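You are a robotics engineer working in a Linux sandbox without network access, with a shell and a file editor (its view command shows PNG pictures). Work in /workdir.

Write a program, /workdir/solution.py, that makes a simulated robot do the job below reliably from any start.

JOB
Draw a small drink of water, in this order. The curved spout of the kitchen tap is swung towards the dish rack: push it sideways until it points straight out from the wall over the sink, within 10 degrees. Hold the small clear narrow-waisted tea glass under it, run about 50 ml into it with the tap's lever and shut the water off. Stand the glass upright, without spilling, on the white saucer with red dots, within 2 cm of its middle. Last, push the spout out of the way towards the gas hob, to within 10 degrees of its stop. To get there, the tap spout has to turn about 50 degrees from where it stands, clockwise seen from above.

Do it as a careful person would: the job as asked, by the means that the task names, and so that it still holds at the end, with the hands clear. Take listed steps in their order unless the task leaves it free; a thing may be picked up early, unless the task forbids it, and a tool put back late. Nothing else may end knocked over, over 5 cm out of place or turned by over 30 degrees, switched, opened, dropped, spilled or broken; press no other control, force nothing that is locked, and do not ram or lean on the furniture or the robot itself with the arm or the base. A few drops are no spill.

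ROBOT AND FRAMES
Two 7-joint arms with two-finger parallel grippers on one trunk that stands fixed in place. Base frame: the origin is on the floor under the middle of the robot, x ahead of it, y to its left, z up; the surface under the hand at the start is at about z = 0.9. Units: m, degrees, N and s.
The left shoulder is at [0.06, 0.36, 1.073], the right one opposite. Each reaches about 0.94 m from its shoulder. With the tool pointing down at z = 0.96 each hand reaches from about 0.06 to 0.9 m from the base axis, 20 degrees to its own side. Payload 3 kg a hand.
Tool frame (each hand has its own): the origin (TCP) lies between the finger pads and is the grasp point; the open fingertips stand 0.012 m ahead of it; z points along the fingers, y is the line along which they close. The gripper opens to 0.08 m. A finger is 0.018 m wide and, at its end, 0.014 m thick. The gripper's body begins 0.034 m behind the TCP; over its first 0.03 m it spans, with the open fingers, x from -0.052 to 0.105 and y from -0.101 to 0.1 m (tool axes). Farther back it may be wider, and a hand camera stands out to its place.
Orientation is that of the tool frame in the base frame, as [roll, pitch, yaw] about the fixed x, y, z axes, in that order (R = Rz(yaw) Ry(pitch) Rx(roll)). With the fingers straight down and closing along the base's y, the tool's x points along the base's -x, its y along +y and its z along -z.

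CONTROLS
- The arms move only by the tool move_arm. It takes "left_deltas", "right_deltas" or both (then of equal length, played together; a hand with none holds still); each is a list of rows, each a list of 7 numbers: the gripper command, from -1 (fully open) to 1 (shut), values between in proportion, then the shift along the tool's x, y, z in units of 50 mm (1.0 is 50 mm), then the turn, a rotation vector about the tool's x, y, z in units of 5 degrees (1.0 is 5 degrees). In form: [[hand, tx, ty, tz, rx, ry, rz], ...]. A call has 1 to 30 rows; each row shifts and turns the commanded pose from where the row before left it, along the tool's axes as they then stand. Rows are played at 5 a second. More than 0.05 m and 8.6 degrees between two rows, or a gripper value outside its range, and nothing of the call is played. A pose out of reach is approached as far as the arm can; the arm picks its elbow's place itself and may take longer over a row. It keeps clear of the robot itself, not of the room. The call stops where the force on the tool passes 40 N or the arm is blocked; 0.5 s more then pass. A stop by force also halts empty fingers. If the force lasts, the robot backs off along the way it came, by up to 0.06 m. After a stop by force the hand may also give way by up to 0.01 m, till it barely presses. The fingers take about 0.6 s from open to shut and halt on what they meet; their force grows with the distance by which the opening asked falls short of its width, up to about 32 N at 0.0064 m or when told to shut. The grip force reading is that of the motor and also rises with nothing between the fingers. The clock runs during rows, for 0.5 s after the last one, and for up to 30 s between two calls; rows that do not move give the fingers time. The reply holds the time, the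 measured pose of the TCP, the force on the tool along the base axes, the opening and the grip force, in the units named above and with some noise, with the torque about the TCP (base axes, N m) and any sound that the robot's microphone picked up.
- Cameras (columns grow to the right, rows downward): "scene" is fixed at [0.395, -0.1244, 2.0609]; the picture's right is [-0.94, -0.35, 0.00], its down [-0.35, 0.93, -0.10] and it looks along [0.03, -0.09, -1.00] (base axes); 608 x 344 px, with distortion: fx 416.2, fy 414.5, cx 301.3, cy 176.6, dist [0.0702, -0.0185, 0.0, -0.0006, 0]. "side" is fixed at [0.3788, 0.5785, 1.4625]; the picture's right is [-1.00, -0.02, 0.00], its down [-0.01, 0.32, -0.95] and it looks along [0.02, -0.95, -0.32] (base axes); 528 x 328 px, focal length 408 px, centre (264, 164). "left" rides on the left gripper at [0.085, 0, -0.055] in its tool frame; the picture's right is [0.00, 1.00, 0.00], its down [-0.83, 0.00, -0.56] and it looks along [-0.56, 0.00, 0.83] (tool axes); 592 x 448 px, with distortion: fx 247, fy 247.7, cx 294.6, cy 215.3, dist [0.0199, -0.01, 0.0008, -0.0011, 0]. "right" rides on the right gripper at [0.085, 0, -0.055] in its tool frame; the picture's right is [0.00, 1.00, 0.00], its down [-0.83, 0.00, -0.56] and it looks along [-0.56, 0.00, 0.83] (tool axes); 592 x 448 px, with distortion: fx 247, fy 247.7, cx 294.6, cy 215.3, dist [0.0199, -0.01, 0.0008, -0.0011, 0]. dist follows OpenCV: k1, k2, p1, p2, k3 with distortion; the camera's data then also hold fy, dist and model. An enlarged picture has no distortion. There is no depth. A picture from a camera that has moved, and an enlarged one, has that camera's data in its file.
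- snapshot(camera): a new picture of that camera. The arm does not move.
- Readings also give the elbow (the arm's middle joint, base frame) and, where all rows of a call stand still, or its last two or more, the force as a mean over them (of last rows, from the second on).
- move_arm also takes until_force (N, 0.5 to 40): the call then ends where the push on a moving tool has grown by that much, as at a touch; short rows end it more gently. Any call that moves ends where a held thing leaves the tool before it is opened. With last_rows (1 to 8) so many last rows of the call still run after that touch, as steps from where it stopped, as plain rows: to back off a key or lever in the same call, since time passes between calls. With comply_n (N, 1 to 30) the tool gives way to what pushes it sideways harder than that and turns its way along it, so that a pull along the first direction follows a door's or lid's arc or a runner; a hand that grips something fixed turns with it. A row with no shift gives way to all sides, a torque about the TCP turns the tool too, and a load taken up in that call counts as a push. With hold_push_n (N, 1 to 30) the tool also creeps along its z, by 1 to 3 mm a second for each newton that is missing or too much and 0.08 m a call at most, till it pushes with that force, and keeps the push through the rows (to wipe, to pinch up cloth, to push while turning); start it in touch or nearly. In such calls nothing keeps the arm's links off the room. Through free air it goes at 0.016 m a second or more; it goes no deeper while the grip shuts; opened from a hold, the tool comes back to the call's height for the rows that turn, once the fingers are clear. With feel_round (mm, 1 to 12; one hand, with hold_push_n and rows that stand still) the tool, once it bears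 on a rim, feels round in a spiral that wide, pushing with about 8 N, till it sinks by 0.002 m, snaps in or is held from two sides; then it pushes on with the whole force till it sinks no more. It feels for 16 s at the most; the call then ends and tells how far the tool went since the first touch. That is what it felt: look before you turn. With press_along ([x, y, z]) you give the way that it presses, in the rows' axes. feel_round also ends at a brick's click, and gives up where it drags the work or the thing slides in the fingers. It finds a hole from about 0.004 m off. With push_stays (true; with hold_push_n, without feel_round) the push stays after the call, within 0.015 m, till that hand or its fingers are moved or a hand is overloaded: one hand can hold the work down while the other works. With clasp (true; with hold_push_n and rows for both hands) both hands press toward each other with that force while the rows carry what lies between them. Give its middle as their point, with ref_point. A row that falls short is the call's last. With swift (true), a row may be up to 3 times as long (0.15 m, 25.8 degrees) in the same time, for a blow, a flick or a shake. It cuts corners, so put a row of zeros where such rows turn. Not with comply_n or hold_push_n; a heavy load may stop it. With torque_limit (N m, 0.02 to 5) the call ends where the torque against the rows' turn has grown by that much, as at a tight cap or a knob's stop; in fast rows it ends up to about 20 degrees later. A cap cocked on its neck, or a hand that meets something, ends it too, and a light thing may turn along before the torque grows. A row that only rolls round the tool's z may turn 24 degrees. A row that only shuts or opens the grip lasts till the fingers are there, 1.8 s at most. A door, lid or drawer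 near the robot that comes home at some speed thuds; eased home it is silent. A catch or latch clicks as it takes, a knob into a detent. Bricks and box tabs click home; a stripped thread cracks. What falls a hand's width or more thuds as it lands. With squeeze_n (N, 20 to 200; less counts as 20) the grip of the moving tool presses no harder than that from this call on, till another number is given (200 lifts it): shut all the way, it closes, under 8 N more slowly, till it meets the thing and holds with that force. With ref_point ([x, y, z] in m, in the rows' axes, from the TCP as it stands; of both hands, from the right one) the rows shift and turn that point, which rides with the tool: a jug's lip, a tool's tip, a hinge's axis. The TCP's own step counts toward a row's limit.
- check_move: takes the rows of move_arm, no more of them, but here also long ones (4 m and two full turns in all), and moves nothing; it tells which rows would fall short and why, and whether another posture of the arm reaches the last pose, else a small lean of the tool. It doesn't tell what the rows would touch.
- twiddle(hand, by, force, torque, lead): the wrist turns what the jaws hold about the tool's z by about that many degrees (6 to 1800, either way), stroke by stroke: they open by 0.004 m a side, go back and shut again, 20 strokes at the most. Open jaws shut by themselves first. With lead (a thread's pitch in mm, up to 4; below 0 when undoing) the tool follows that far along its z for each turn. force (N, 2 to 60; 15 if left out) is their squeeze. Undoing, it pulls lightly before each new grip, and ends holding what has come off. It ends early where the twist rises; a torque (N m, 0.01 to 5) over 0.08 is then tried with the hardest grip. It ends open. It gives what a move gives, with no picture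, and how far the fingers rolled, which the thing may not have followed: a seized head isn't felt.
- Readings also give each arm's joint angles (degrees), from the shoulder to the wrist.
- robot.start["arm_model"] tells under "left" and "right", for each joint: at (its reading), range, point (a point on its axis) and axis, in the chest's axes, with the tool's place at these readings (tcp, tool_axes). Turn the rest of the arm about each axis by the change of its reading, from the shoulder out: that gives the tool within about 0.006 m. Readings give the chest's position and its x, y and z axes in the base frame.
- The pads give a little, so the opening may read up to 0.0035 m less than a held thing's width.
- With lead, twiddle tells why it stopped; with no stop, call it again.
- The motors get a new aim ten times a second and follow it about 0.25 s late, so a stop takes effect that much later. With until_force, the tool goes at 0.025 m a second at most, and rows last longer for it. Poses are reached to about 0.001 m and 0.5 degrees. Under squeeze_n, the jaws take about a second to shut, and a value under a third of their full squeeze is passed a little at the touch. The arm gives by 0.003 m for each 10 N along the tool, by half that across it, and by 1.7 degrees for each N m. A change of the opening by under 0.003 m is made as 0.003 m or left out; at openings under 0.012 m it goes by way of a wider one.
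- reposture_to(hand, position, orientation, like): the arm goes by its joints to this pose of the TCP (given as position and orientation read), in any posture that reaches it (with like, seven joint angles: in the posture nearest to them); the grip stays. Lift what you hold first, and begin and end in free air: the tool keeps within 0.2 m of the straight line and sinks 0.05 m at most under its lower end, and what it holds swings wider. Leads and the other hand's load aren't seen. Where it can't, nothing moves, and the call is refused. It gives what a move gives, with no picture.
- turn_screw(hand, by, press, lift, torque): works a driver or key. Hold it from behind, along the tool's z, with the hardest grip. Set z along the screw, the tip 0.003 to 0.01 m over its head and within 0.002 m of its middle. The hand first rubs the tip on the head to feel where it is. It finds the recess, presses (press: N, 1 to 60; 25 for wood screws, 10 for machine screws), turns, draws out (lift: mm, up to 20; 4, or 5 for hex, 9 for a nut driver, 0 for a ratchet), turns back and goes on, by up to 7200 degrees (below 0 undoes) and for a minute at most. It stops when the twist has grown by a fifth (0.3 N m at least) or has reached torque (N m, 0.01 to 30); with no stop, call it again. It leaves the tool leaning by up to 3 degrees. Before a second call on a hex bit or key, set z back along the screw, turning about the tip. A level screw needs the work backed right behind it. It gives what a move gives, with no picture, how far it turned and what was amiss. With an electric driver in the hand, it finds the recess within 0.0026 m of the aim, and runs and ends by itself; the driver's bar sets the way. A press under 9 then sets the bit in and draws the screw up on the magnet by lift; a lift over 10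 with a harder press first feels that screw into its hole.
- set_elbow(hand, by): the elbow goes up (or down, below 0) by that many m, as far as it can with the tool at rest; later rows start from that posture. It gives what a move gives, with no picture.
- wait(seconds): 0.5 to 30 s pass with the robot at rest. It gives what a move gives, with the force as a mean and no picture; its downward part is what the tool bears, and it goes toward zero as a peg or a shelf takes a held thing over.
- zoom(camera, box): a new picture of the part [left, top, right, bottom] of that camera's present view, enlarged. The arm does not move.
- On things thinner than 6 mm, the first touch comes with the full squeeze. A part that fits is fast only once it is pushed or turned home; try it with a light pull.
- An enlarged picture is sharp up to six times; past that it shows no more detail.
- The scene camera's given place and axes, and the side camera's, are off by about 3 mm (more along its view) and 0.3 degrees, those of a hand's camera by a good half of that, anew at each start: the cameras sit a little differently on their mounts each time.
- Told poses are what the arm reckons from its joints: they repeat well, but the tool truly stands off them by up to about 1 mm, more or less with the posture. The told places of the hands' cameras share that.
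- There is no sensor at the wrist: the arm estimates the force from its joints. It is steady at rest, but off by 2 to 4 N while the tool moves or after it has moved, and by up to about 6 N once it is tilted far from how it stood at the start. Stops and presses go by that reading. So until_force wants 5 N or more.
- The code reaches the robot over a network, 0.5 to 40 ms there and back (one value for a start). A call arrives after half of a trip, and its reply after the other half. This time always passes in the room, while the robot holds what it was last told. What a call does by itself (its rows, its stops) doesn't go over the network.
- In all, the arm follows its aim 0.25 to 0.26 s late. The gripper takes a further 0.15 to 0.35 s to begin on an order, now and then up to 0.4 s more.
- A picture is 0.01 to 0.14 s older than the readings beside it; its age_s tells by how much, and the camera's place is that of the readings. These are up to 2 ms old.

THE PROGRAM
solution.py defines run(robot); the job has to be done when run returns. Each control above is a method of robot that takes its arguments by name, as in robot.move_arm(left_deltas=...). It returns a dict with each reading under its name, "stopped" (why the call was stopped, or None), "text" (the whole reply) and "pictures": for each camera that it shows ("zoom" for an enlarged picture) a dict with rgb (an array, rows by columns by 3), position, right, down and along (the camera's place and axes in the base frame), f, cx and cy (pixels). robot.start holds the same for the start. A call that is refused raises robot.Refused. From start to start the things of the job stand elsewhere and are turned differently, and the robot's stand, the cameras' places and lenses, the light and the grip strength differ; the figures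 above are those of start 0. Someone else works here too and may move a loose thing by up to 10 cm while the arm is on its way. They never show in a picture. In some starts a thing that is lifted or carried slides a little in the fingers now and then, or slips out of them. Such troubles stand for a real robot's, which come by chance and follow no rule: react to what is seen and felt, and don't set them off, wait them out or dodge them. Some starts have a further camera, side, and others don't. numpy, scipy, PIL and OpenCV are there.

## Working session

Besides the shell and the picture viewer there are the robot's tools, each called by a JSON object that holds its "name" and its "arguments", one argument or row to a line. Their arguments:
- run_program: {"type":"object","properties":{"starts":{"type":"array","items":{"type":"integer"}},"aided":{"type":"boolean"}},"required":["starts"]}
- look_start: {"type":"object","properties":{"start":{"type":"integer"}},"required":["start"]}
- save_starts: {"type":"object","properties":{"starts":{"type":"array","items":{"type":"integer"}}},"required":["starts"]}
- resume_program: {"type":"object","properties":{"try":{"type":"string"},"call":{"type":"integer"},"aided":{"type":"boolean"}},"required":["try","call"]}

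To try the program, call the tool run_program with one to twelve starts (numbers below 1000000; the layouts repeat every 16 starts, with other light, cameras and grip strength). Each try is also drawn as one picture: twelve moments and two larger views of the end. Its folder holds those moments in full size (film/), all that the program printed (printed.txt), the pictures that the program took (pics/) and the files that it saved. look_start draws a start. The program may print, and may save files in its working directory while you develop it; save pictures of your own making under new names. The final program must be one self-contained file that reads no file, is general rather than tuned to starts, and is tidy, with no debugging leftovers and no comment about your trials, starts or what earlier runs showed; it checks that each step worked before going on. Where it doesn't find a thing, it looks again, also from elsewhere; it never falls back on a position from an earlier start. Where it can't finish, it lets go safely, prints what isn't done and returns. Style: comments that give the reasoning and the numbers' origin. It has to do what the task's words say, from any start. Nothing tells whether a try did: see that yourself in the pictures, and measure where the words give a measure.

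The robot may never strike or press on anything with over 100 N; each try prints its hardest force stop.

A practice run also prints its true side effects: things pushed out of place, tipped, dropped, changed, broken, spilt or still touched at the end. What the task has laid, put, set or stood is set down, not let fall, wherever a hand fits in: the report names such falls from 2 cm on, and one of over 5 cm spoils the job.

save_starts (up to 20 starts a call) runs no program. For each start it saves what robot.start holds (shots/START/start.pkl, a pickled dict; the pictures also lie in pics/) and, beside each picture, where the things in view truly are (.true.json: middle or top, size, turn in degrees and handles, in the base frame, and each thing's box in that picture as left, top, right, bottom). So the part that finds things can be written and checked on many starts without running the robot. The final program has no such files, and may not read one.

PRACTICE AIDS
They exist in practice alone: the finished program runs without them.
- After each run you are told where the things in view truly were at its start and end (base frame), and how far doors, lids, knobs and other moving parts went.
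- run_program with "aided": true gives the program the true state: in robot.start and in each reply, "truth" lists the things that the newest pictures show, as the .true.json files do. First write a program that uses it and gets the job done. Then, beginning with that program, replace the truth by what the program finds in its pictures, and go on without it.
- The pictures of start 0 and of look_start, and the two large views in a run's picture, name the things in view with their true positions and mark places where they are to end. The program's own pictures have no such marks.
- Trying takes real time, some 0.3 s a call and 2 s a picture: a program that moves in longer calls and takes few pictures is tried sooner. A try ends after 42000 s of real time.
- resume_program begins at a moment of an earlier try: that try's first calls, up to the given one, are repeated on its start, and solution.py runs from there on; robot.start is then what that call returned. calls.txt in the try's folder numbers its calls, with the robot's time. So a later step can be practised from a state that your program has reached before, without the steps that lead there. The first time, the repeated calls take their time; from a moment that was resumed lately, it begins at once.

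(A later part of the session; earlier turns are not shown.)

```bash
cd /workdir && cat src/e_job.py
```

```text
# ---------------------------------------------------------------- the job

class Job:
    # The hands meet over the sink, 0.11 m in front of the spout, low enough to go on under it.
    MEETING = (-0.29, -0.05, 0.95 + RIM_H)
    LEFT_TOOL = (-95, 10)  # from the hob's side; its camera hangs in the sink, under the glass
    RIGHT_HEADING = 85     # facing the left hand
    RIM_GRIP = 0.011       # this deep, the right fingers end 5 mm above the left ones
    SQUEEZE = 30

    def __init__(self, robot):
        self.body = Body(robot)
        self.left, self.right = self.body.left, self.body.right
        self.kitchen = None
        self.holder = None  # the arm that holds the glass
        self.held = None    # the rim's middle and the glass's axis, in that arm's tool frame
        self.saucer = None

    # ------------------------------------------------------------ finding

    def find_kitchen(self):
        """Find the sink and the spout; if they aren't in view, turn the right hand to look round."""
        pictures = [Picture(self.body.robot.start["pictures"][side]) for side in ("left", "right")]
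        place, rot = self.right.pose
        for yaw in (35, -35, None):
            sink, kitchen_yaw = find_sink(pictures), find_yaw(pictures)
            if sink is not None and kitchen_yaw is not None:
                kitchen = Kitchen(sink - turn(UP, kitchen_yaw)[:2, :2] @ SINK_XY, kitchen_yaw)
                # The sleeve shows on its circle only if the frame is right, so this checks both.
                angles = [a for a in (find_spout(p, kitchen) for p in pictures) if a is not None]
                if angles:
                    kitchen.spout_angle = np.median(angles)
                    self.kitchen = self.body.kitchen = kitchen
                    return
            if yaw is not None:
                self.right.move((place - [0.05, 0, 0], turn(UP, yaw) @ rot))
                pictures += [self.body.look(self.right), self.body.look(self.left)]
        raise Failed("the sink and the tap are not to be seen")

    def see_spout(self):
        """Measure the spout's angle from where the right hand is, or else from above the sink."""
        kitchen = self.kitchen
        angle = find_spout(self.body.look(self.right), kitchen)
        if angle is None:
            self.right.travel([[(kitchen.at(-0.38, y, 1.2), kitchen.tool(0, 70))] for y in (-0.1, -0.2)])
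            angle = find_spout(self.body.look(self.right), kitchen)
        if angle is None:
            raise Failed("the spout is not to be seen")
        kitchen.spout_angle = angle
        return angle

    def survey(self, find, z, name):
        """Look over the worktop from one place after another till find sees its thing."""
        kitchen = self.kitchen
        for x, y in ((-0.45, -0.40), (-0.36, -0.36), (-0.54, -0.48), (-0.40, -0.52), (-0.46, -0.22)):
            try:
                self.right.travel([[(kitchen.at(x, y, 1.19), kitchen.tool(heading, 90))]
                                   for heading in (0, 20, -20)])
            except NoWay:
                continue
            found = find(self.body.look(self.right), kitchen.at(-0.42, -0.42, z), 0.28)
            if found is not None:
                return found
        raise Failed(f"{name} is not to be seen")

    def see_glass(self, near, within=0.03):
        """The rim's middle and the glass's axis, seen from close by the right hand; or None."""
        picture = self.body.look(self.right)
        rim = find_rim(picture, near, within)
        return fit_rim(picture, near if rim is None else rim)

    # ------------------------------------------------------------ the glass in a hand

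    def note_glass(self, rim, axis):
        place, rot = self.holder.pose
        self.held = rot.T @ (rim - place), rot.T @ axis

    def glass(self):
        place, rot = self.holder.pose
        return place + rot @ self.held[0], rot @ self.held[1]

    def holding_at(self, rim, heading):
        """The holder's pose that has the glass upright with its rim at a point."""
        offset, axis = self.held
        nominal = self.kitchen.tool(heading, 90 if self.holder is self.right else 0)
        rot = Rotation.align_vectors([UP, nominal[:, 1]], [axis, [0, 1, 0]], [np.inf, 1])[0].as_matrix()
        return rim - rot @ offset, rot

    def rim_grip(self, rim, heading, dip):
        return rim - self.RIM_GRIP * UP, self.kitchen.tool(heading, dip)

    def check_hold(self):
        """See how the glass sits in the hand now, for it may have slid."""
        if self.holder.read("grip_width") < 0.03:
            raise Dropped("the glass slipped out of the fingers")
        seen = self.see_glass(self.glass()[0])
        if seen is not None:
            self.note_glass(*seen)

    def close_on_glass(self, arm):
        """Shut a hand on the glass, which is 0.037 to 0.054 wide; open it again if it isn't there."""
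        if 0.033 < arm.grip(0, squeeze_n=self.SQUEEZE) < 0.058:
            return True
        arm.grip(OPEN)
        return False

    def take_by_rim(self, rim, way):
        """From above the glass, go down round its rim and grip. The rim is looked at anew before
        each stage, in case the glass was moved. Returns the rim as last seen, and the success."""
        right, rot = self.right, way[0][1]
        right.grip(OPEN)
        for height in (0.032, 0.0, None):  # at 0.032 the fingertips are just above the rim
            seen = self.see_glass(rim, 0.12 if height else 0.03)
            if seen is None or np.linalg.norm(seen[0] - rim) > (0.02 if height else 0.006):
                break
            rim, axis = seen
            if height is None:
                if self.close_on_glass(right):
                    self.holder = right
                    self.note_glass(rim, axis)
                    return rim, True
            elif right.glide((rim + (height - self.RIM_GRIP) * UP, rot), speed=0.05, until_force=12):
                break
        right.move((np.r_[right.aim[0][:2], way[0][0][2]], rot), speed=0.08)
        return None if seen is None else seen[0], False

    # ------------------------------------------------------------ steps

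    def park_left(self):
        kitchen = self.kitchen
        self.left.travel([[(kitchen.at(x, 0.27, 1.14), kitchen.tool(heading, 30))]
                          for x in (-0.32, -0.38) for heading in (-95, -70)])

    def swing_spout(self, goal):
        """Cage the sleeve between the open fingers and walk it round the pivot, so that one
        finger pushes it sideways. The hand dips, to keep its body under the arch."""
        kitchen, right = self.kitchen, self.right
        for attempt in range(4):
            start = kitchen.spout_angle
            if abs(start - goal) < 3:
                return
            # Jaws 0.05 apart leave the sleeve 0.011 of play, which is 3.7 degrees at its reach.
            end = goal + np.sign(goal - start) * 3.7
            shares = np.linspace(0, 1, int(abs(end - start) / 2.5) + 2)
            angles = np.r_[start + shares * (end - start), goal]
            ways = []
            for skew, dip in ((25, 28), (10, 28), (25, 38), (10, 38), (35, 38)):
                # Left of the sink the hand stays turned to the right shoulder, by that skew.
                arc = [(kitchen.on_spout(a, 0.171, 1.11),
                        kitchen.tool(a + skew * np.clip(1 - a / 50, 0, 1), dip)) for a in angles]
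                ways.append([backed(arc[0], 0.06), *arc, backed(arc[-1], 0.07)])
            right.grip(0.05)
            way = right.travel(ways, "spout")
            if abs(self.see_spout() - start) > 2.5 or np.linalg.norm(right.aim[0] - way[0][0]) > 0.001:
                continue
            if not right.glide(way[1], speed=0.06, until_force=15):
                right.play(way[2:-1])
            right.move(backed(right.aim, 0.07), speed=0.1)
            self.see_spout()
        if abs(kitchen.spout_angle - goal) > 6:
            raise Failed(f"the spout stands {kitchen.spout_angle - goal:.0f} degrees off")

    def pick_glass(self, rim=None):
        """Take the glass from where it stands, in a posture that can also bring it to the left."""
        for attempt in range(5):
            if rim is None:
                rim = self.survey(find_rim, COUNTER_Z + RIM_H, "the glass")
            ways = []
            for dip in (80, 68):
                for heading in (30, 0, 60, 90, -30, 120, 150):
                    grip = self.rim_grip(rim, heading, dip)
                    ways.append([raised(grip, 0.07), grip, raised(grip, 0.05),
                                 self.rim_grip(self.kitchen.at(*self.MEETING), self.RIGHT_HEADING, dip)])
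            rim, taken = self.take_by_rim(rim, self.right.travel(ways))
            if taken:
                self.right.move(raised(self.right.aim, 0.05), speed=0.06)
                self.check_hold()
                return
        raise Failed("the glass can't be gripped")

    def pass_to_left(self):
        kitchen, left, right = self.kitchen, self.left, self.right
        meeting, rot = kitchen.at(*self.MEETING), kitchen.tool(*self.LEFT_TOOL)
        right.move(self.holding_at(meeting, self.RIGHT_HEADING), speed=0.12)
        self.check_hold()
        right.move(self.holding_at(meeting, self.RIGHT_HEADING), speed=0.05)
        waist = (meeting - (RIM_H - WAIST_H) * UP, rot)
        left.grip(OPEN)
        left.travel([[backed(waist, 0.1), waist, (self.under_spout() - (RIM_H - WAIST_H) * UP, rot)]], "handover")
        self.check_hold()
        rim, axis = self.glass()
        left.move((rim - (RIM_H - WAIST_H) * axis, rot), speed=0.06)
        if not self.close_on_glass(left):
            left.move(backed(left.aim, 0.1))
            raise Failed("the left hand can't grip the glass")
        self.holder = left
        self.note_glass(rim, axis)
        right.grip(OPEN)
        right.move(raised(right.aim, 0.06), speed=0.08)
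        self.check_hold()
        right.move((right.aim[0] + kitchen.axes @ [-0.03, -0.13, 0.02], right.aim[1]))

    def under_spout(self):
        """The rim's place for filling: 25 mm under the outlet, too close for splashes."""
        return self.kitchen.on_spout(self.kitchen.spout_angle, OUTLET_REACH, OUTLET_Z - 0.025)

    def fill_glass(self):
        kitchen, left, right = self.kitchen, self.left, self.right
        pose = self.holding_at(self.under_spout(), self.LEFT_TOOL[0])
        left.move((np.r_[left.aim[0][:2], pose[0][2]], pose[1]), pose, speed=0.06)
        # The hand comes from above and the rack's side, clear of the glass and the soap pump.
        pinch = (kitchen.at(*LEVER_GRIP), turn(kitchen.axes[:, 0], 30) @ kitchen.tool(0, 70))
        right.grip(0.04)
        right.travel([[backed(pinch, 0.06), pinch]])
        right.move(pinch, speed=0.05)
        # The tool gives way while the jaws shut, so that it centres itself on the rod.
        width = right.grip(0, squeeze_n=self.SQUEEZE, comply_n=5)
        right.aim = shut = right.pose
        try:
            if not 0.009 < width < 0.02:
                raise Failed("the lever is not between the fingers")
            try:
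                self.run_water(shut)
            finally:
                self.shut_water(shut)
        finally:
            right.grip(0.04)
            right.move(backed(right.aim, 0.06), speed=0.08)

    def lever_pose(self, shut, angle):
        hinge, swing = self.kitchen.at(*LEVER_HINGE), turn(self.kitchen.axes[:, 1], angle)
        return hinge + swing @ (shut[0] - hinge), swing @ shut[1]

    def view_water(self):
        return unroll_glass(self.body.look(self.left), *self.glass())

    def run_water(self, shut):
        """Lift the lever to a trickle and watch the level. Half a newton of water is lost in the
        joints' friction, so it can't be weighed."""
        goal = EMPTY_LEVEL + DRINK_ML * LEVEL_PER_ML
        # The tap begins to run at about 2 degrees and gains some 2 ml/s with each further one.
        for angle in np.arange(4.5, 14, 1.5):
            self.right.play([self.lever_pose(shut, angle)] * 2)
            before, times, levels = self.view_water(), [], []
            for second in range(40):
                now = self.body.call("wait", seconds=0.5)["t"]
                after = self.view_water()
                level, before = rising_level(before, after), after
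                if level is not None:
                    times.append(now)
                    levels.append(level)
                if len(levels) < 3:
                    if second >= 3:
                        break
                    continue
                # A line through the readings by medians isn't misled by a splash.
                rate, offset = theilslopes(levels, times, method="joint")[:2]
                left_to_go = goal - (offset + rate * now)
                if left_to_go < 1.5 * max(rate, 0):
                    # Hold on for what is missing; shutting takes 0.5 s from the call.
                    rows = int(5 * (left_to_go / max(rate, 1e-4) - 0.5) + 0.5)
                    self.right.play([self.right.aim] * max(rows, 0) + [self.lever_pose(shut, -1)])
                    return
                if len(levels) >= 6 and rate < 0.0012:
                    break
        raise Failed("no water is seen to rise in the glass")

    def shut_water(self, shut):
        """Press the lever home, a little further each time, till it is there and the water rests."""
        right = self.right
        for angle in (-1, -2, -3.5, -5):
            right.play([self.lever_pose(shut, angle)])
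            if right.pose[0][2] - shut[0][2] < 0.0008:  # 0.6 degrees of the lever
                self.body.call("wait", seconds=1)
                before = self.view_water()
                self.body.call("wait", seconds=0.5)
                if rising_level(before, self.view_water()) is None:
                    return
        raise Failed("the water still seems to run")

    def pass_to_right(self):
        kitchen, left, right = self.kitchen, self.left, self.right
        self.saucer = self.survey(find_saucer, DOTS_Z, "the saucer")
        rim = kitchen.at(*self.MEETING)
        pose = self.holding_at(rim, self.LEFT_TOOL[0])
        left.move((np.r_[pose[0][:2], left.aim[0][2]], pose[1]), pose, speed=0.06)
        for attempt in range(3):
            ways = []
            for dip in (80, 68):
                grip = self.rim_grip(rim, self.RIGHT_HEADING, dip)
                for heading in (60, 30, 90, 0, 120):
                    served = self.rim_grip(self.saucer + (RIM_H + 0.005) * UP, heading, dip)
                    ways.append([raised(grip, 0.06), grip, raised(served, 0.045), served])
            seen, taken = self.take_by_rim(rim, right.travel(ways, "handover"))
            if taken:
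                left.grip(OPEN)
                left.move(backed(left.aim, 0.1), speed=0.08)
                self.check_hold()
                return
            rim = rim if seen is None else seen
        raise Failed("the right hand can't take the glass back")

    def carry_over(self, spot, height):
        """Carry the glass upright by rows till its foot is that high over a spot on the counter."""
        rim = spot + RIM_H * UP
        way = self.right.choose([[self.holding_at(rim + h * UP, heading) for h in (height, 0.005)]
                                 for heading in (60, 30, 90, 0, 120, -30, 150)])
        if way is None:
            raise NoWay("the right arm finds no clear way with the glass")
        self.right.move(way[0], speed=0.1, spin=25)
        self.check_hold()

    def set_down(self):
        """Lower the glass at 8 mm/s till it stands, open the hand and rise."""
        right = self.right
        drop = self.glass()[0][2] - RIM_H - COUNTER_Z + 0.006
        right.play([raised(right.aim, -h) for h in np.arange(0, drop, 0.0016) + 0.0016], until_force=6)
        rim = self.glass()[0]
        right.grip(OPEN)
        self.holder = None
        right.move(raised(right.aim, 0.07), speed=0.06)
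        return rim

    def serve(self):
        right = self.right
        for attempt in range(6):
            self.carry_over(self.saucer, 0.05)
            seen = find_saucer(self.body.look(right), self.saucer, 0.15)
            if seen is None:
                raise Failed("the saucer is gone")
            moved, self.saucer = np.linalg.norm(seen - self.saucer), seen
            if moved > 0.015:
                continue
            rim, axis = self.glass()
            right.move((right.aim[0] + self.saucer + (RIM_H + 0.022) * UP - rim, right.aim[1]), speed=0.05)
            self.body.look(right)
            rim = self.set_down()
            seen = self.see_glass(rim)
            print("served", seen, find_saucer(self.body.look(right), self.saucer, 0.15))
            return
        raise Failed("the saucer can't be reached")


def run(robot):
    job = Job(robot)
    job.find_kitchen()
    job.park_left()
    job.swing_spout(0)
    job.pick_glass()
    job.pass_to_left()
    job.fill_glass()
    job.pass_to_right()
    job.serve()
    job.park_left()
    job.swing_spout(SPOUT_STOP + 4)
    job.right.move(backed(job.right.aim, 0.05))
```

```bash
cd /workdir && cat src/d_sight.py; cat runmock.py
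```

```text
# ---------------------------------------------------------------- seeing

def circle(count):
    """Unit vectors all round the level."""
    angles = np.arange(count) * 2 * np.pi / count
    return np.c_[np.cos(angles), np.sin(angles), np.zeros(count)]


class Picture:
    """A picture with its camera. The kitchen is mostly grey, so dividing by the median colour
    takes out the camera's brightness and colour cast."""

    def __init__(self, data):
        rgb = np.asarray(data["rgb"], np.float32) + 1
        self.rgb = rgb / np.median(rgb[::4, ::4], axis=(0, 1)).astype(np.float32)
        self.grey = self.rgb.mean(2)
        self.place = np.array(data["position"], float)
        self.axes = np.array([data["right"], data["down"], data["along"]], float)
        self.lens = np.array([[data["f"], 0, data["cx"] - 0.5],
                              [0, data.get("fy") or data["f"], data["cy"] - 0.5], [0, 0, 1]])
        self.dist = np.zeros(5) if data.get("dist") is None else np.array(data["dist"], float)

    def project(self, points):
        """Pixels (..., 2) of points (..., 3); what is out of the lens's field gets -1."""
        x, y, z = np.moveaxis((points - self.place) @ self.axes.T, -1, 0)
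        x, y = x / np.maximum(z, 1e-6), y / np.maximum(z, 1e-6)
        k1, k2, p1, p2, k3 = self.dist
        r2 = x * x + y * y
        scale = 1 + r2 * (k1 + r2 * (k2 + r2 * k3))
        bent = np.stack([x * scale + 2 * p1 * x * y + p2 * (r2 + 2 * x * x),
                         y * scale + 2 * p2 * x * y + p1 * (r2 + 2 * y * y)], -1)
        return np.where((r2 < 3.5)[..., None], bent * np.diag(self.lens)[:2] + self.lens[:2, 2], -1)

    def rays(self, pixels):
        flat = cv2.undistortPoints(np.array(pixels, float).reshape(-1, 1, 2), self.lens, self.dist)[:, 0]
        rays = np.c_[flat, np.ones(len(flat))] @ self.axes
        return rays / np.linalg.norm(rays, axis=1, keepdims=True)

    def on_level(self, pixels, z):
        rays = self.rays(pixels)
        return self.place + rays * (z - self.place[2]) / np.minimum(rays[:, 2:], -1e-6)

    def sample(self, image, points, outside=0.0):
        """The values of an image of this picture's size at a grid of points (rows, columns, 3)."""
        return cv2.remap(image, self.project(points).astype(np.float32), None, cv2.INTER_LINEAR,
                         borderValue=(outside,) * 4)

    def tint(self, red, green, blue):
        """A weighted sum of the colours, as a share of the brightness (damped in the dark)."""
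        return self.rgb @ np.float32([red, green, blue]) / (self.grey + 0.3)


def level_grid(middle, half, step, z):
    """Points of a level square; rows run along x and columns along y."""
    offsets = np.arange(-half, half + step / 2, step)
    x, y = np.meshgrid(middle[0] + offsets, middle[1] + offsets, indexing="ij")
    return np.dstack([x, y, np.full(x.shape, z)])


def ring_kernel(radius, step):
    """A soft ring that sums to one, and the outward directions on it."""
    offsets = level_grid((0, 0), (round(radius / step) + 3) * step, step, 0)
    distance = np.linalg.norm(offsets, axis=2)
    ring = np.exp(-((distance - radius) / step) ** 2 / 2)
    return np.float32(ring / ring.sum()), np.float32(offsets / np.maximum(distance, step)[..., None])


def find_yaw(pictures):
    """The kitchen's yaw: most level lines in it (sill, hob, rack, counter) run along or across
    the wall. A level line's direction doesn't depend on its height."""
    angles, weights = [], []
    for picture in pictures:
        # The hand's own straight edges fill the picture's lowest 40%.
        top = np.uint8(np.clip(picture.grey[:int(0.6 * len(picture.grey))] * 110, 0, 255))
        lines = cv2.createLineSegmentDetector().detect(top)[0]
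        if lines is not None:
            first, second = lines[:, 0, :2], lines[:, 0, 2:]
            normals = np.cross(picture.rays(first), picture.rays(second))
            angles += list(np.degrees(np.arctan2(normals[:, 1], normals[:, 0])))
            weights += list(np.minimum(np.linalg.norm(first - second, axis=1), 120) ** 2)
    if not angles:
        return None
    yaws = np.arange(-45, 45, 0.05)
    off = (np.array(angles) - yaws[:, None] + 45) % 90 - 45
    return yaws[(np.exp(-(off / 0.7) ** 2 / 2) @ weights).argmax()]


def find_sink(pictures):
    """The middle of the round sink, whose wall is darker than the counter; None if unseen."""
    step = 0.004
    grid = level_grid((0.55, 0), 0.75, step, SINK_Z)
    ring, outward = ring_kernel(SINK_R, step)
    shades = [np.log(cv2.GaussianBlur(picture.grey, (0, 0), 0.8)) for picture in pictures]
    votes = 0
    for picture, shade in zip(pictures, shades):
        slope = np.nan_to_num(np.gradient(picture.sample(shade, grid, np.nan)))
        slope /= np.hypot(*slope) + 0.02  # a faint edge counts nearly as much as a strong one
        votes += sum(cv2.filter2D(slope[i], -1, ring * outward[..., i]) for i in (0, 1))
    middle = grid[np.unravel_index(votes.argmax(), votes.shape)]
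    # Refine on the steepest brightening along 90 spokes.
    spokes, radii, edge = circle(90), SINK_R + np.arange(-0.012, 0.012, 0.0005), []
    for picture, shade in zip(pictures, shades):
        points = middle + radii[:, None] * spokes[:, None]
        rise = np.nan_to_num(np.gradient(picture.sample(shade, points, np.nan), axis=1))
        rise = cv2.blur(rise, (5, 1))
        edge += [row[r.argmax(), :2] for row, r in zip(points, rise) if r.max() > 0.005]
    if len(edge) < 30:
        return None
    fit = least_squares(lambda c: np.linalg.norm(edge - c, axis=1) - SINK_R, middle[:2],
                        loss="cauchy", f_scale=0.001)
    return fit.x if (np.abs(fit.fun) < 0.003).sum() >= 30 else None


def find_spout(picture, kitchen):
    """The spout's angle: where the mint sleeve fills its outline best. None if unseen."""
    mint = np.float32((picture.tint(-1, 1, 0) > 0.1) & (picture.tint(-1, 0, 1) > 0)
                      & (picture.tint(0, 1, -1) > 0.03))
    angles = np.arange(-70, 80, 0.25)
    axis = np.array([[kitchen.on_spout(a, reach, z) for reach, z in np.linspace(*SLEEVE, 9)[1:-1]]
                     for a in angles])
    across = np.cross(axis - picture.place, (axis[:, -1] - axis[:, 0])[:, None])
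    across /= np.linalg.norm(across, axis=2, keepdims=True)
    # The weight falls off to the sides, so that the best angle is the one that centres the sleeve.
    shares = np.linspace(-1.3, 1.3, 14)
    weights = np.cos(shares / 1.4 * np.pi / 2)
    filled = sum(w * picture.sample(mint, axis + s * SLEEVE_R * across).mean(1)
                 for s, w in zip(shares, weights)) / weights.sum()
    best = filled.max()
    return angles[filled > 0.9 * best].mean() if best > 0.5 else None


def gold_lines(picture):
    """How much each pixel lies on a thin golden line; wide yellow or brown things drop out."""
    gold = np.minimum(picture.tint(0, 1, -1), picture.tint(0.7, 0, -0.7))
    width = int(picture.lens[0, 0] / 22) | 1  # the gilding's 2 mm at 0.045 m, its nearest
    return cv2.morphologyEx(cv2.GaussianBlur(gold, (0, 0), 0.6), cv2.MORPH_TOPHAT, np.ones((width, width)))


def find_rim(picture, near, within):
    """The middle of the glass's gilt rim on the level of a point near it. None if unseen."""
    step = 0.001
    grid = level_grid(near, within + RIM_R, step, near[2])
    gold = np.clip(picture.sample(gold_lines(picture), grid) / 0.1, 0, 1)
    # A ring of gold with none just inside or outside it.
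    on, inside, outside = (cv2.filter2D(gold, -1, ring_kernel(RIM_R + d, step)[0]) for d in (0, -0.007, 0.007))
    score = on - (inside + outside) / 2
    best = np.unravel_index(score.argmax(), score.shape)
    find_rim.score = score[best]
    return grid[best] if score[best] > 0.2 else None


def fit_rim(picture, middle, axis=UP):
    """The rim's middle and the glass's axis in space, from a close picture and a guess at them:
    the rim's known size gives its distance, and its oval gives its tilt. None if unseen."""
    gold = gold_lines(picture)
    rows, columns = np.nonzero(gold > 0.12)
    if len(rows) < 40:
        return None
    rays = picture.rays(np.c_[columns, rows])
    sideways = np.linalg.svd(np.array([axis]))[2][1:]

    def unpack(x):
        tilted = axis + x[3:] @ sideways
        return middle + x[:3], tilted / np.linalg.norm(tilted)

    def off_rim(x, rays):
        """Each ray's distance from the rim, across the line of sight."""
        centre, normal = unpack(x)
        spoke = picture.place - centre + rays * ((centre - picture.place) @ normal / (rays @ normal))[:, None]
        length = np.linalg.norm(spoke, axis=1)
        across = np.cross(np.cross(normal, spoke), rays)
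        return (length - RIM_R) * np.abs((across * spoke).sum(1)) / (np.linalg.norm(across, axis=1) * length)

    x = np.zeros(5)
    for gate in (0.012, 0.005, 0.002):
        close = rays[np.abs(off_rim(x, rays)) < gate]
        if len(close) < 40:
            return None
        x = least_squares(off_rim, x, args=(close,), loss="soft_l1", f_scale=gate / 4, x_scale=[1, 1, 1, 30, 30]).x
    centre, normal = unpack(x)
    plane = np.linalg.svd(np.array([normal]))[2][1:]
    ring = centre + RIM_R * circle(48)[:, :2] @ plane
    fit_rim.score = (picture.sample(cv2.dilate(gold, np.ones((3, 3))), ring[None]) > 0.12).mean()
    return (centre, normal) if fit_rim.score > 0.6 else None


def find_saucer(picture, near, within):
    """The saucer's middle, from the ring of six red dots on it. None if unseen."""
    red = np.uint8(picture.tint(1, -1, 0) > 0.22)
    _, _, stats, pixels = cv2.connectedComponentsWithStats(red)
    if len(pixels) < 4:
        return None
    dots = picture.on_level(pixels[1:], DOTS_Z)
    # A dot is about 0.01 m across; the red jar and the spoons are far larger.
    sizes = np.sqrt(stats[1:, 4]) * ((dots - picture.place) @ picture.axes[2]) / picture.lens[0, 0]
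    dots = dots[(sizes > 0.003) & (sizes < 0.016) & (np.abs(dots - near).max(1) < within + DOTS_R), :2]
    best = []
    for first in dots:
        for second in dots[np.abs(np.linalg.norm(dots - first, axis=1) - DOTS_R) < 0.005]:
            # Two neighbours on a ring of six form an even triangle with its middle.
            middle = first + turn(UP, 60)[:2, :2] @ (second - first)
            ring = np.array([middle + turn(UP, a)[:2, :2] @ (first - middle) for a in range(0, 360, 60)])
            on_ring = dots[np.linalg.norm(dots[:, None] - ring, axis=2).min(1) < 0.006]
            if len(on_ring) > len(best):
                best, guess = on_ring, middle
    find_saucer.score = len(best)
    if len(best) < 4:
        return None
    fit = least_squares(lambda c: np.linalg.norm(best - c, axis=1) - DOTS_R, guess)
    find_saucer.r = np.linalg.norm(best - fit.x, axis=1).mean()
    return np.array([*fit.x, COUNTER_Z])


def unroll_glass(picture, rim, axis):
    """The near half of the glass's inner wall: a row for each of LEVELS, a column each 2 degrees."""
    foot = rim - RIM_H * axis
    side = np.cross(axis, picture.place - foot)
    side /= np.linalg.norm(side)
    angles = np.radians(np.arange(-50, 51, 2))[:, None]
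    spokes = np.cos(angles) * np.cross(side, axis) + np.sin(angles) * side
    radii = np.interp(LEVELS, GLASS_HEIGHTS, GLASS_RADII) - GLASS_WALL
    points = foot + LEVELS[:, None, None] * axis + radii[:, None, None] * spokes
    return picture.sample(cv2.GaussianBlur(picture.rgb, (0, 0), 0.7), points, 1.0)


def rising_level(before, after):
    """The water's level from two unrolled views while it rises; None if nothing stirs. Clear water
    hardly shows, but seen from below all that changes lies under the surface's near edge. The
    median round the wall leaves out the stream, drops and glints."""
    gain = np.median(after / before, axis=(0, 1))
    change = np.median(np.abs(after - gain * before).mean(2), axis=1)
    stirred = change > 3 * np.percentile(change, 15) + 0.015
    band = np.nonzero(stirred[2:] & stirred[1:-1] & stirred[:-2])[0]
    return LEVELS[band[-1] + 2] if len(band) else None
import sys,time,io,contextlib,traceback
import numpy as np
from mock import Mock
src=''.join(open('src/'+f).read() for f in('a_head.py','b_arm.py','d_sight.py','c_motion.py','e_job.py'))
def trial(i,G=None,S=None,verbose=False):
    ns={}; exec(src,ns); m=Mock(i,ns); th=m.th; UP=ns['UP']
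    W={'spout':50.,'rim':np.r_[th['tea glass']['centre'][:2],0.986],'saucer':np.r_[th['tea saucer']['centre'][:2],0.9]}
    T=np.array(th['tap spout']['pivot'][:2])
    if G is not None: W['rim'][:2]=T+G
    if S is not None: W['saucer'][:2]=T+S
    J=ns['Job']; jobs=[]; log=[]
    def fk(s): s.kitchen=s.body.kitchen=ns['Kitchen'](T,0); s.kitchen.spout_angle=50; jobs.append(s)
    J.find_kitchen=fk; ns['Body'].look=lambda s,a:None
    def spout(p,k):
        if len(log) and log[-1][0]=='spoutpush': W['spout']=log[-1][1]
        return W['spout']
    play=ns['Arm'].play
    def pl(s,poses,**o):
        r=play(s,poses,**o); j=jobs[0]
        if s.side=='right' and abs(s.aim[0][2]-1.11)<1e-6 and abs(np.linalg.norm(s.aim[0][:2]-T)-0.171)<1e-4:
            d=T-s.aim[0][:2]; W['spout']=np.degrees(np.arctan2(d[1],d[0]))
        if j.holder: W['rim']=j.glass()[0]
        if s.opening==0 and 'comply_n' in o: m.w[s.side]=0.014; s.body.latest=m.reply()
        return r
    ns['Arm'].play=pl
    ns['find_spout']=lambda p,k:W['spout']
    ns['find_rim']=lambda p,n,w:W['rim']; ns['fit_rim']=lambda p,n,*a:(W['rim'],UP); ns['find_saucer']=lambda p,n,w:W['saucer']
    J.run_water=lambda s,*a:None; J.shut_water=lambda s,*a:None
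    tv=ns['Arm'].travel; scores=[]
    def tr(s,ways,work='reach'):
        w=tv(s,ways,work); sc=s.rate(s.q[None],w,work)[0]; scores.append('%s%d:%d'%(s.side[0],[x is w for x in ways].index(True),sc*1000)); return w
    ns['Arm'].travel=tr
    t=time.time(); out=io.StringIO()
    try:
        with contextlib.redirect_stdout(out): ns['run'](m)
        res='ok'
    except Exception as e: res=repr(e)+str([f.name for f in traceback.extract_tb(e.__traceback__)][2:])
    txt=[l for l in out.getvalue().split('\n') if 'not done' in l.lower()]
    print(i,G,S,res,txt or '','cpu %.1f'%(time.time()-t),'t %.0f'%m.t,'calls',m.n,' '.join(scores),flush=True)
    return m
if __name__=='__main__':
    for i in map(int,sys.argv[1:]): trial(i)
```

```bash
cd /workdir && ls runs runs/015* && cat runs/015*/printed.txt | cut -c1-260 | tail -120; cat mock.py
```

```text
runs:
002_start0
003_start0
004_start0
005_start0
006_start0
007_start0
008_start0
009_start0
010_start0
011_start0
012_start0
013_start0
015_start0

runs/015_start0:
calls.txt
film
film.png
pics
printed.txt
solution.py
#8 12.7 repo r [0.3367, -0.2595, 1.1447] F [-0.5, -0.4, 1.7] w 0.05 0.2 q [34, -73, -38, 168, 18, 56, -41] dq 1.0 ([0.407, -0.568, 0.943], 0)  
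#9 14.6 repo r [0.5581, -0.2656, 1.1472] F [-1.7, -2.1, -0.1] w 0.05 0.0 q [51, -32, -41, 147, 36, 21, -72] dq 0.3 ([0.407, -0.568, 0.943], 0)  
#10 15.3 move r [0.5565, -0.2648, 1.1473] F [0.0, -2.1, 0.3] w 0.05 0.0 q [50, -32, -40, 147, 36, 21, -72]  ([0.407, -0.568, 0.943], 0)  
   find_spout (np.float64(49.625), 50.0) score None
#12 18.6 move r [0.5871, -0.2294, 1.1098] F [-2.9, -1.4, 0.2] w 0.05 0.1 q [68, -25, -52, 143, 47, 14, -81]  ([0.407, -0.568, 0.943], 0)  
#13 23.8 move r [0.5286, -0.0989, 1.1093] F [-1.6, 1.4, 1.8] w 0.05 0.1 q [-32, -31, 71, 146, 53, -1, -15]  ([0.407, -0.568, 0.943], 0)  
#14 25.6 move r [0.4738, -0.1079, 1.1528] F [-0.9, -0.9, 1.8] w 0.05 0.1 q [-20, -48, 59, 152, 55, 14, -13]  ([0.407, -0.568, 0.943], 0)  
   find_spout (np.float64(-0.375), 0.4) score None
== pick_glass
#16 27.5 repo r [0.4569, -0.3396, 1.1769] F [-1.7, 0.1, -1.1] w 0.05 0.0 q [-37, -56, 35, 150, 33, 54, -31] dq 1.7 ([0.407, -0.568, 0.943], 0)  
#17 29.2 repo r [0.2481, -0.4977, 1.1903] F [-0.3, -0.2, -0.5] w 0.05 0.0 q [-49, -62, 8, 148, 7, 93, -45] dq 2.6 ([0.407, -0.568, 0.943], 0)  
#18 29.9 move r [0.2485, -0.4987, 1.1897] F [0.3, 0.0, -0.3] w 0.05 0.0 q [-49, -61, 8, 148, 7, 93, -45]  ([0.407, -0.568, 0.943], 0)  
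   find_rim (array([ 0.4051, -0.5644,  0.986 ]), 'err', array([-1.9,  3.6,  0.5])) score 0.48337957
#20 33.5 repo r [0.334, -0.5097, 1.1365] F [-1.0, 1.6, 1.1] w 0.05 0.0 q [-88, -61, 35, 148, 43, 95, -65] dq 0.8 ([0.407, -0.568, 0.943], 0)  
  MOVED yoghurt tub [0.38, -0.852, 1.006] [0.38, -0.852, 0.972]
  MOVED yoghurt tub [0.38, -0.852, 0.972] [0.38, -0.852, 0.938]
#21 35.0 repo r [0.4052, -0.5643, 1.0453] F [-1.2, -0.9, -0.8] w 0.05 0.1 q [-105, -65, 61, 148, 63, 81, -78] dq 1.4 ([0.407, -0.568, 0.943], 0)  
  MOVED yoghurt tub [0.38, -0.852, 0.938] [0.38, -0.852, 1.006]
  MOVED yoghurt tub [0.38, -0.852, 1.006] [0.38, -0.852, 0.972]
  MOVED yoghurt tub [0.38, -0.852, 0.972] [0.38, -0.852, 0.938]
#22 35.7 move r [0.4052, -0.5646, 1.0448] F [-1.1, -0.3, -0.3] w 0.05 0.1 q [-105, -66, 61, 148, 63, 81, -78]  ([0.407, -0.568, 0.943], 0)  
  MOVED yoghurt tub [0.38, -0.852, 0.938] [0.38, -0.852, 1.006]
  MOVED yoghurt tub [0.38, -0.852, 1.006] [0.38, -0.852, 0.972]
  MOVED yoghurt tub [0.38, -0.852, 0.972] [0.38, -0.852, 0.938]
#23 37.0 move r [0.4051, -0.5645, 1.0448] F [-0.8, 0.0, -0.4] w 0.0799 0.0 q [-105, -66, 61, 148, 63, 81, -78]  ([0.407, -0.568, 0.943], 0)  
  MOVED yoghurt tub [0.38, -0.852, 0.938] [0.38, -0.852, 1.006]
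  MOVED yoghurt tub [0.38, -0.852, 1.006] [0.38, -0.852, 0.972]
  MOVED yoghurt tub [0.38, -0.852, 0.972] [0.38, -0.852, 0.938]
   find_rim (array([ 0.4069, -0.5656,  0.986 ]), 'err', array([-0.1,  2.4,  0.5])) score 0.60409915
   fit_rim ((array([ 0.4107, -0.5655,  0.9815]), 'err', array([ 3.7,  2.5, -4. ])), 'tilt 0.6', 0) score 0.875
  MOVED yoghurt tub [0.38, -0.852, 0.938] [0.38, -0.852, 1.006]
  MOVED yoghurt tub [0.38, -0.852, 1.006] [0.38, -0.852, 0.972]
  MOVED yoghurt tub [0.38, -0.852, 0.972] [0.38, -0.852, 0.938]
#25 39.6 move r [0.4102, -0.5657, 1.0026] F [-1.1, -1.4, -1.7] w 0.0799 0.1 q [-105, -64, 67, 150, 68, 76, -79]  ([0.407, -0.568, 0.943], 0)  
  MOVED yoghurt tub [0.38, -0.852, 0.938] [0.38, -0.852, 1.006]
  MOVED yoghurt tub [0.38, -0.852, 1.006] [0.38, -0.852, 0.972]
  MOVED yoghurt tub [0.38, -0.852, 0.972] [0.38, -0.852, 0.938]
   find_rim (array([ 0.4115, -0.5657,  0.9815]), 'err', array([ 4.5,  2.3, -4. ])) score 0.7870727
   fit_rim ((array([ 0.4102, -0.5656,  0.9823]), 'err', array([ 3.2,  2.4, -3.2])), 'tilt 0.1', 0) score 0.8541666666666666
  MOVED yoghurt tub [0.38, -0.852, 0.938] [0.38, -0.852, 0.972]
  MOVED yoghurt tub [0.38, -0.852, 0.972] [0.38, -0.852, 1.006]
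  MOVED yoghurt tub [0.38, -0.852, 1.006] [0.38, -0.852, 0.938]
#27 41.6 move r [0.41, -0.5658, 0.9711] F [-0.5, 0.0, 1.0] w 0.0799 0.0 q [-106, -63, 72, 152, 72, 72, -81]  ([0.407, -0.568, 0.943], 0)  
  MOVED yoghurt tub [0.38, -0.852, 0.938] [0.38, -0.852, 0.972]
  MOVED yoghurt tub [0.38, -0.852, 0.972] [0.38, -0.852, 1.006]
  MOVED yoghurt tub [0.38, -0.852, 1.006] [0.38, -0.852, 0.938]
   find_rim (array([ 0.411 , -0.5658,  0.9823]), 'err', array([ 4. ,  2.2, -3.2])) score 0.7905965
   fit_rim ((array([ 0.4095, -0.5659,  0.9827]), 'err', array([ 2.5,  2.1, -2.8])), 'tilt 0.2', 0) score 0.8541666666666666
  MOVED yoghurt tub [0.38, -0.852, 0.938] [0.38, -0.852, 0.972]
  MOVED yoghurt tub [0.38, -0.852, 0.972] [0.38, -0.852, 1.006]
  MOVED yoghurt tub [0.38, -0.852, 1.006] [0.38, -0.852, 0.938]
#29 43.8 move r [0.41, -0.5658, 0.9712] F [-0.7, -0.2, 1.0] w 0.0473 31.9 q [-106, -63, 72, 152, 72, 72, -81]  ([0.407, -0.566, 0.944], 2)  
  MOVED yoghurt tub [0.38, -0.852, 0.938] [0.38, -0.852, 1.006]
  MOVED yoghurt tub [0.38, -0.852, 1.006] [0.38, -0.852, 0.972]
  MOVED yoghurt tub [0.38, -0.852, 0.972] [0.38, -0.852, 0.938]
#30 45.7 move r [0.4093, -0.5655, 1.0209] F [-1.2, 1.9, -2.1] w 0.0473 32.2 q [-105, -64, 65, 149, 66, 78, -79]  ([0.406, -0.566, 0.994], 2)  
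  MOVED yoghurt tub [0.38, -0.852, 0.938] [0.38, -0.852, 1.006]
  MOVED yoghurt tub [0.38, -0.852, 1.006] [0.38, -0.852, 0.972]
  MOVED yoghurt tub [0.38, -0.852, 0.972] [0.38, -0.852, 0.938]
   find_rim (array([ 0.4106, -0.5628,  1.0324]), 'err', array([ 4.6,  3.2, -4.1])) score 0.6720775
   fit_rim ((array([ 0.4089, -0.5626,  1.0328]), 'err', array([ 2.9,  3.4, -3.7])), 'tilt 2.0', 2) score 0.7708333333333334
== pass_to_left
#32 51.9 move r [0.4109, -0.1492, 1.0225] F [-0.3, -1.3, -2.6] w 0.0473 31.6 q [-53, -71, 66, 144, 69, 92, -106]  ([0.41, -0.152, 0.995], 0)  
   find_rim (array([ 0.4082, -0.1486,  1.0345]), 'err', array([-1.8,  3.4, -3. ])) score 0.77010715
   fit_rim ((array([ 0.4087, -0.1492,  1.0346]), 'err', array([-1.3,  2.8, -2.9])), 'tilt 0.4', 0) score 0.9375
#34 52.8 move r [0.4109, -0.1492, 1.0223] F [-0.4, -0.9, -2.1] w 0.0473 31.8 q [-53, -72, 66, 144, 69, 92, -105]  ([0.41, -0.153, 0.995], 0)  
#35 53.7 move l [0.3814, 0.1712, 1.1398] F [-1.0, 0.1, -1.3] w 0.0799 0.3 q [-4, -37, 7, 153, 65, 81, -116]  ([0.41, -0.153, 0.995], 0)  
#36 55.6 repo l [0.4191, -0.0505, 1.0176] F [-0.7, 1.0, -0.6] w 0.0799 0.0 q [13, 3, 21, 141, 107, 64, -145] dq 0.1 ([0.41, -0.153, 0.995], 0)  
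#37 56.4 move l [0.4192, -0.0506, 1.0175] F [-0.5, 0.9, -0.8] w 0.0799 0.1 q [13, 3, 21, 141, 107, 64, -145]  ([0.41, -0.152, 0.995], 0)  
   find_rim (array([ 0.4087, -0.1492,  1.0342]), 'err', array([-1.3,  2.8, -3.3])) score 0.7995013
   fit_rim ((array([ 0.4088, -0.1494,  1.0342]), 'err', array([-1.2,  2.6, -3.3])), 'tilt 0.1', 0) score 0.9166666666666666
#39 59.8 move l [0.4083, -0.1498, 0.9979] F [-1.7, 2.4, -2.5] w 0.0799 0.1 q [20, 14, 26, 130, 115, 54, -149]  ([0.41, -0.152, 0.995], 0)  
#40 61.3 move l [0.4101, -0.1492, 0.9975] F [1.6, -1.2, -1.2] w 0.0384 31.6 q [20, 14, 26, 130, 115, 54, -149]  ([0.409, -0.152, 0.995], 1)  
#41 62.7 move r [0.4114, -0.1488, 1.022] F [-1.3, -1.2, -1.0] w 0.0799 0.1 q [-53, -72, 66, 144, 69, 92, -105]  ([0.407, -0.152, 0.995], 1)  
#42 64.4 move r [0.4108, -0.1491, 1.0819] F [-2.3, -0.5, -0.3] w 0.0799 0.1 q [-54, -71, 59, 139, 63, 98, -104]  ([0.407, -0.152, 0.995], 1)  
   find_rim (array([ 0.4061, -0.1492,  1.0342]), 'err', array([-0.9,  2.8, -3.3])) score 0.7843795
   fit_rim ((array([ 0.4061, -0.148 ,  1.0332]), 'err', array([-0.9,  4. , -4.3])), 'tilt 0.8', 1) score 0.8958333333333334
#44 66.2 move r [0.3807, -0.2793, 1.1027] F [-0.1, 1.3, -2.0] w 0.0799 0.0 q [-58, -69, 47, 148, 50, 98, -118]  ([0.407, -0.152, 0.995], 1)  
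== fill_glass
#45 70.4 move l [0.52, -0.1004, 0.9858] F [-1.2, 0.8, -1.5] w 0.0384 31.8 q [15, 23, 19, 119, 101, 60, -144]  ([0.519, -0.103, 0.983], 1)  
#46 71.9 move r [0.381, -0.2791, 1.1026] F [-0.3, 1.5, -1.0] w 0.0401 0.0 q [-58, -69, 47, 147, 50, 98, -118]  ([0.519, -0.103, 0.983], 1)  
#47 73.8 repo r [0.4276, -0.2668, 1.0984] F [-2.8, -2.6, 1.6] w 0.0401 0.0 q [-47, -67, 53, 150, 48, 73, -82] dq 4.0 ([0.519, -0.103, 0.983], 1)  
#48 75.5 repo r [0.5219, -0.239, 1.0388] F [-3.0, -1.8, 2.5] w 0.0401 0.1 q [-52, -35, 62, 143, 52, 50, -54] dq 3.2 ([0.519, -0.103, 0.983], 1)  
#49 76.9 repo r [0.5942, -0.2006, 1.0209] F [-0.8, 3.2, 1.5] w 0.0401 0.1 q [-64, -10, 78, 135, 65, 34, -30] dq 2.4 ([0.519, -0.103, 0.983], 1)  
#50 77.7 move r [0.594, -0.2005, 1.0209] F [-0.1, 2.3, 1.8] w 0.0401 0.0 q [-64, -10, 78, 135, 64, 35, -30]  ([0.519, -0.103, 0.983], 1)  
#51 80.3 move r [0.6148, -0.1727, 0.9719] F [-1.8, 0.0, 0.4] w 0.0401 0.0 q [-47, 16, 66, 135, 34, 12, -12]  ([0.519, -0.103, 0.983], 1)  
#52 81.6 move r [0.6148, -0.1732, 0.9719] F [-2.3, -2.1, 0.3] w 0.0136 32.1 q [-47, 16, 66, 135, 34, 12, -12]  ([0.519, -0.103, 0.983], 1)  
#53 82.6 move r [0.6156, -0.1732, 0.9775] F [0.1, -1.8, -0.8] w 0.0136 31.8 q [-45, 14, 63, 133, 32, 20, -7]  ([0.519, -0.103, 0.983], 1)  
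   rising_level (np.float64(0.0195), 4.4) score None
   rising_level (np.float64(0.0255), 4.3) score None
   rising_level (np.float64(0.0295), 4.3) score None
   rising_level (np.float64(0.034), 4.3) score None
   rising_level (np.float64(0.038), 4.3) score None
   rising_level (np.float64(0.044), 4.3) score None
   rising_level (np.float64(0.047), 4.3) score None
   rising_level (np.float64(0.0515), 4.3) score None
#71 93.0 move r [0.6149, -0.1732, 0.9719] F [0.1, -1.2, 3.2] w 0.0136 31.9 q [-47, 16, 67, 136, 36, 10, -13]  ([0.519, -0.103, 0.983], 0)  
== shut_water
#72 93.7 move r [0.6149, -0.1732, 0.9719] F [0.6, -1.0, 4.5] w 0.0136 32.2 q [-47, 17, 67, 136, 36, 10, -14]  ([0.519, -0.103, 0.983], 0)  
   rising_level (None, -0.0) score None
#77 97.8 move r [0.6146, -0.1731, 0.9705] F [-0.5, 0.1, 1.7] w 0.0398 0.1 q [-47, 17, 67, 136, 36, 10, -14]  ([0.519, -0.103, 0.983], 0)  
#78 99.5 move r [0.5935, -0.2012, 1.0186] F [-1.0, -0.6, -0.5] w 0.0398 0.0 q [-93, 8, 109, 139, 43, 20, -18]  ([0.519, -0.103, 0.983], 0)  
== pass_to_right
Traceback (most recent call last):
  File "solution.py", line 1012, in run
    job.pass_to_right()
    ~~~~~~~~~~~~~~~~~^^
  File "solution.py", line 1062, in g
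    print('==',n); return f(self,*a,**k)
                          ~^^^^^^^^^^^^^
  File "solution.py", line 943, in pass_to_right
    self.saucer = self.survey(find_saucer, DOTS_Z, "the saucer")
                  ~~~~~~~~~~~^^^^^^^^^^^^^^^^^^^^^^^^^^^^^^^^^^^
  File "solution.py", line 724, in survey
    raise Failed(f"{name} is not to be seen")
<run_path>.Failed: the saucer is not to be seen
import pickle,numpy as np,json,glob
from scipy.spatial.transform import Rotation
class Mock:
    """kinematics only"""
    class Refused(Exception): pass
    def __init__(s,i,ns,truth=None):
        st=pickle.load(open(f'/workdir/shots/{i}/start.pkl','rb')); s.start=st; s.ns=ns
        th={}
        for f in glob.glob(f'/workdir/shots/{i}/pics/*.true.json'):
            for t in json.load(open(f))['things']: th[t['name']]=t
        s.th=th; st['truth']=list(th.values())
        s.c={h:ns['Chain'](st,h) for h in('left','right')}
        s.q={h:s.c[h].q0.copy() for h in s.c}; s.w={h:0.08 for h in s.c}; s.t=0; s.trace=[]; s.n=0
    def reply(s,stopped=None):
        s.n+=1
        r={'stopped':stopped,'text':'','t':round(s.t,1),'pictures':{}}
        for h in s.c:
            p,R=[x[0] for x in s.c[h].forward(s.q[h][None])[:2]]
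            r[h+'_position']=p.round(4).tolist(); r[h+'_orientation']=Rotation.from_matrix(R).as_euler('xyz',degrees=True).round(1).tolist()
            r[h+'_joint angles']=np.degrees(s.q[h]).round(1).tolist(); r[h+'_grip_width']=s.w[h]; r[h+'_finger_force']=0; r[h+'_ft_force']=[0,0,0]; r[h+'_mean force']=[0,0,0]
        return r
    def move_arm(s,left_deltas=None,right_deltas=None,**k):
        for h,rows in(('left',left_deltas),('right',right_deltas)):
            if not rows: continue
            assert len(rows)<=30
            c=s.c[h];q=s.q[h][None]; p,R=[x[0] for x in c.forward(q)[:2]]
            for r in rows:
                assert np.linalg.norm(r[1:4])<=1.0001 and np.linalg.norm(r[4:])*5<=8.6,r
                p2=p+R@np.array(r[1:4])*0.05; R2=R@Rotation.from_rotvec(np.radians(np.array(r[4:])*5)).as_matrix()
                for pose in s.ns['blend']((p,R),(p2,R2),[.33,.67,1,1,1]): q,e=c.step(q,*pose)
                p,R=p2,R2; s.q[h]=q[0]; s.trace.append((h,'row',dict(s.q)))
            s.w[h]=max(0.04 if rows[-1][0]>0.99 else 0,(1-rows[-1][0])*0.04); s.t+=0.2*len(rows)+.5
        return s.reply()
    def reposture_to(s,hand,position,orientation,like):
        a=s.q[hand]
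        for u in np.linspace(0,1,8)[1:]:
            s.q[hand]=a+u*(np.radians(like)-a); s.trace.append((hand,'joint',dict(s.q)))
        s.t+=1.6; return s.reply()
    def wait(s,seconds): s.t+=seconds; return s.reply()
```

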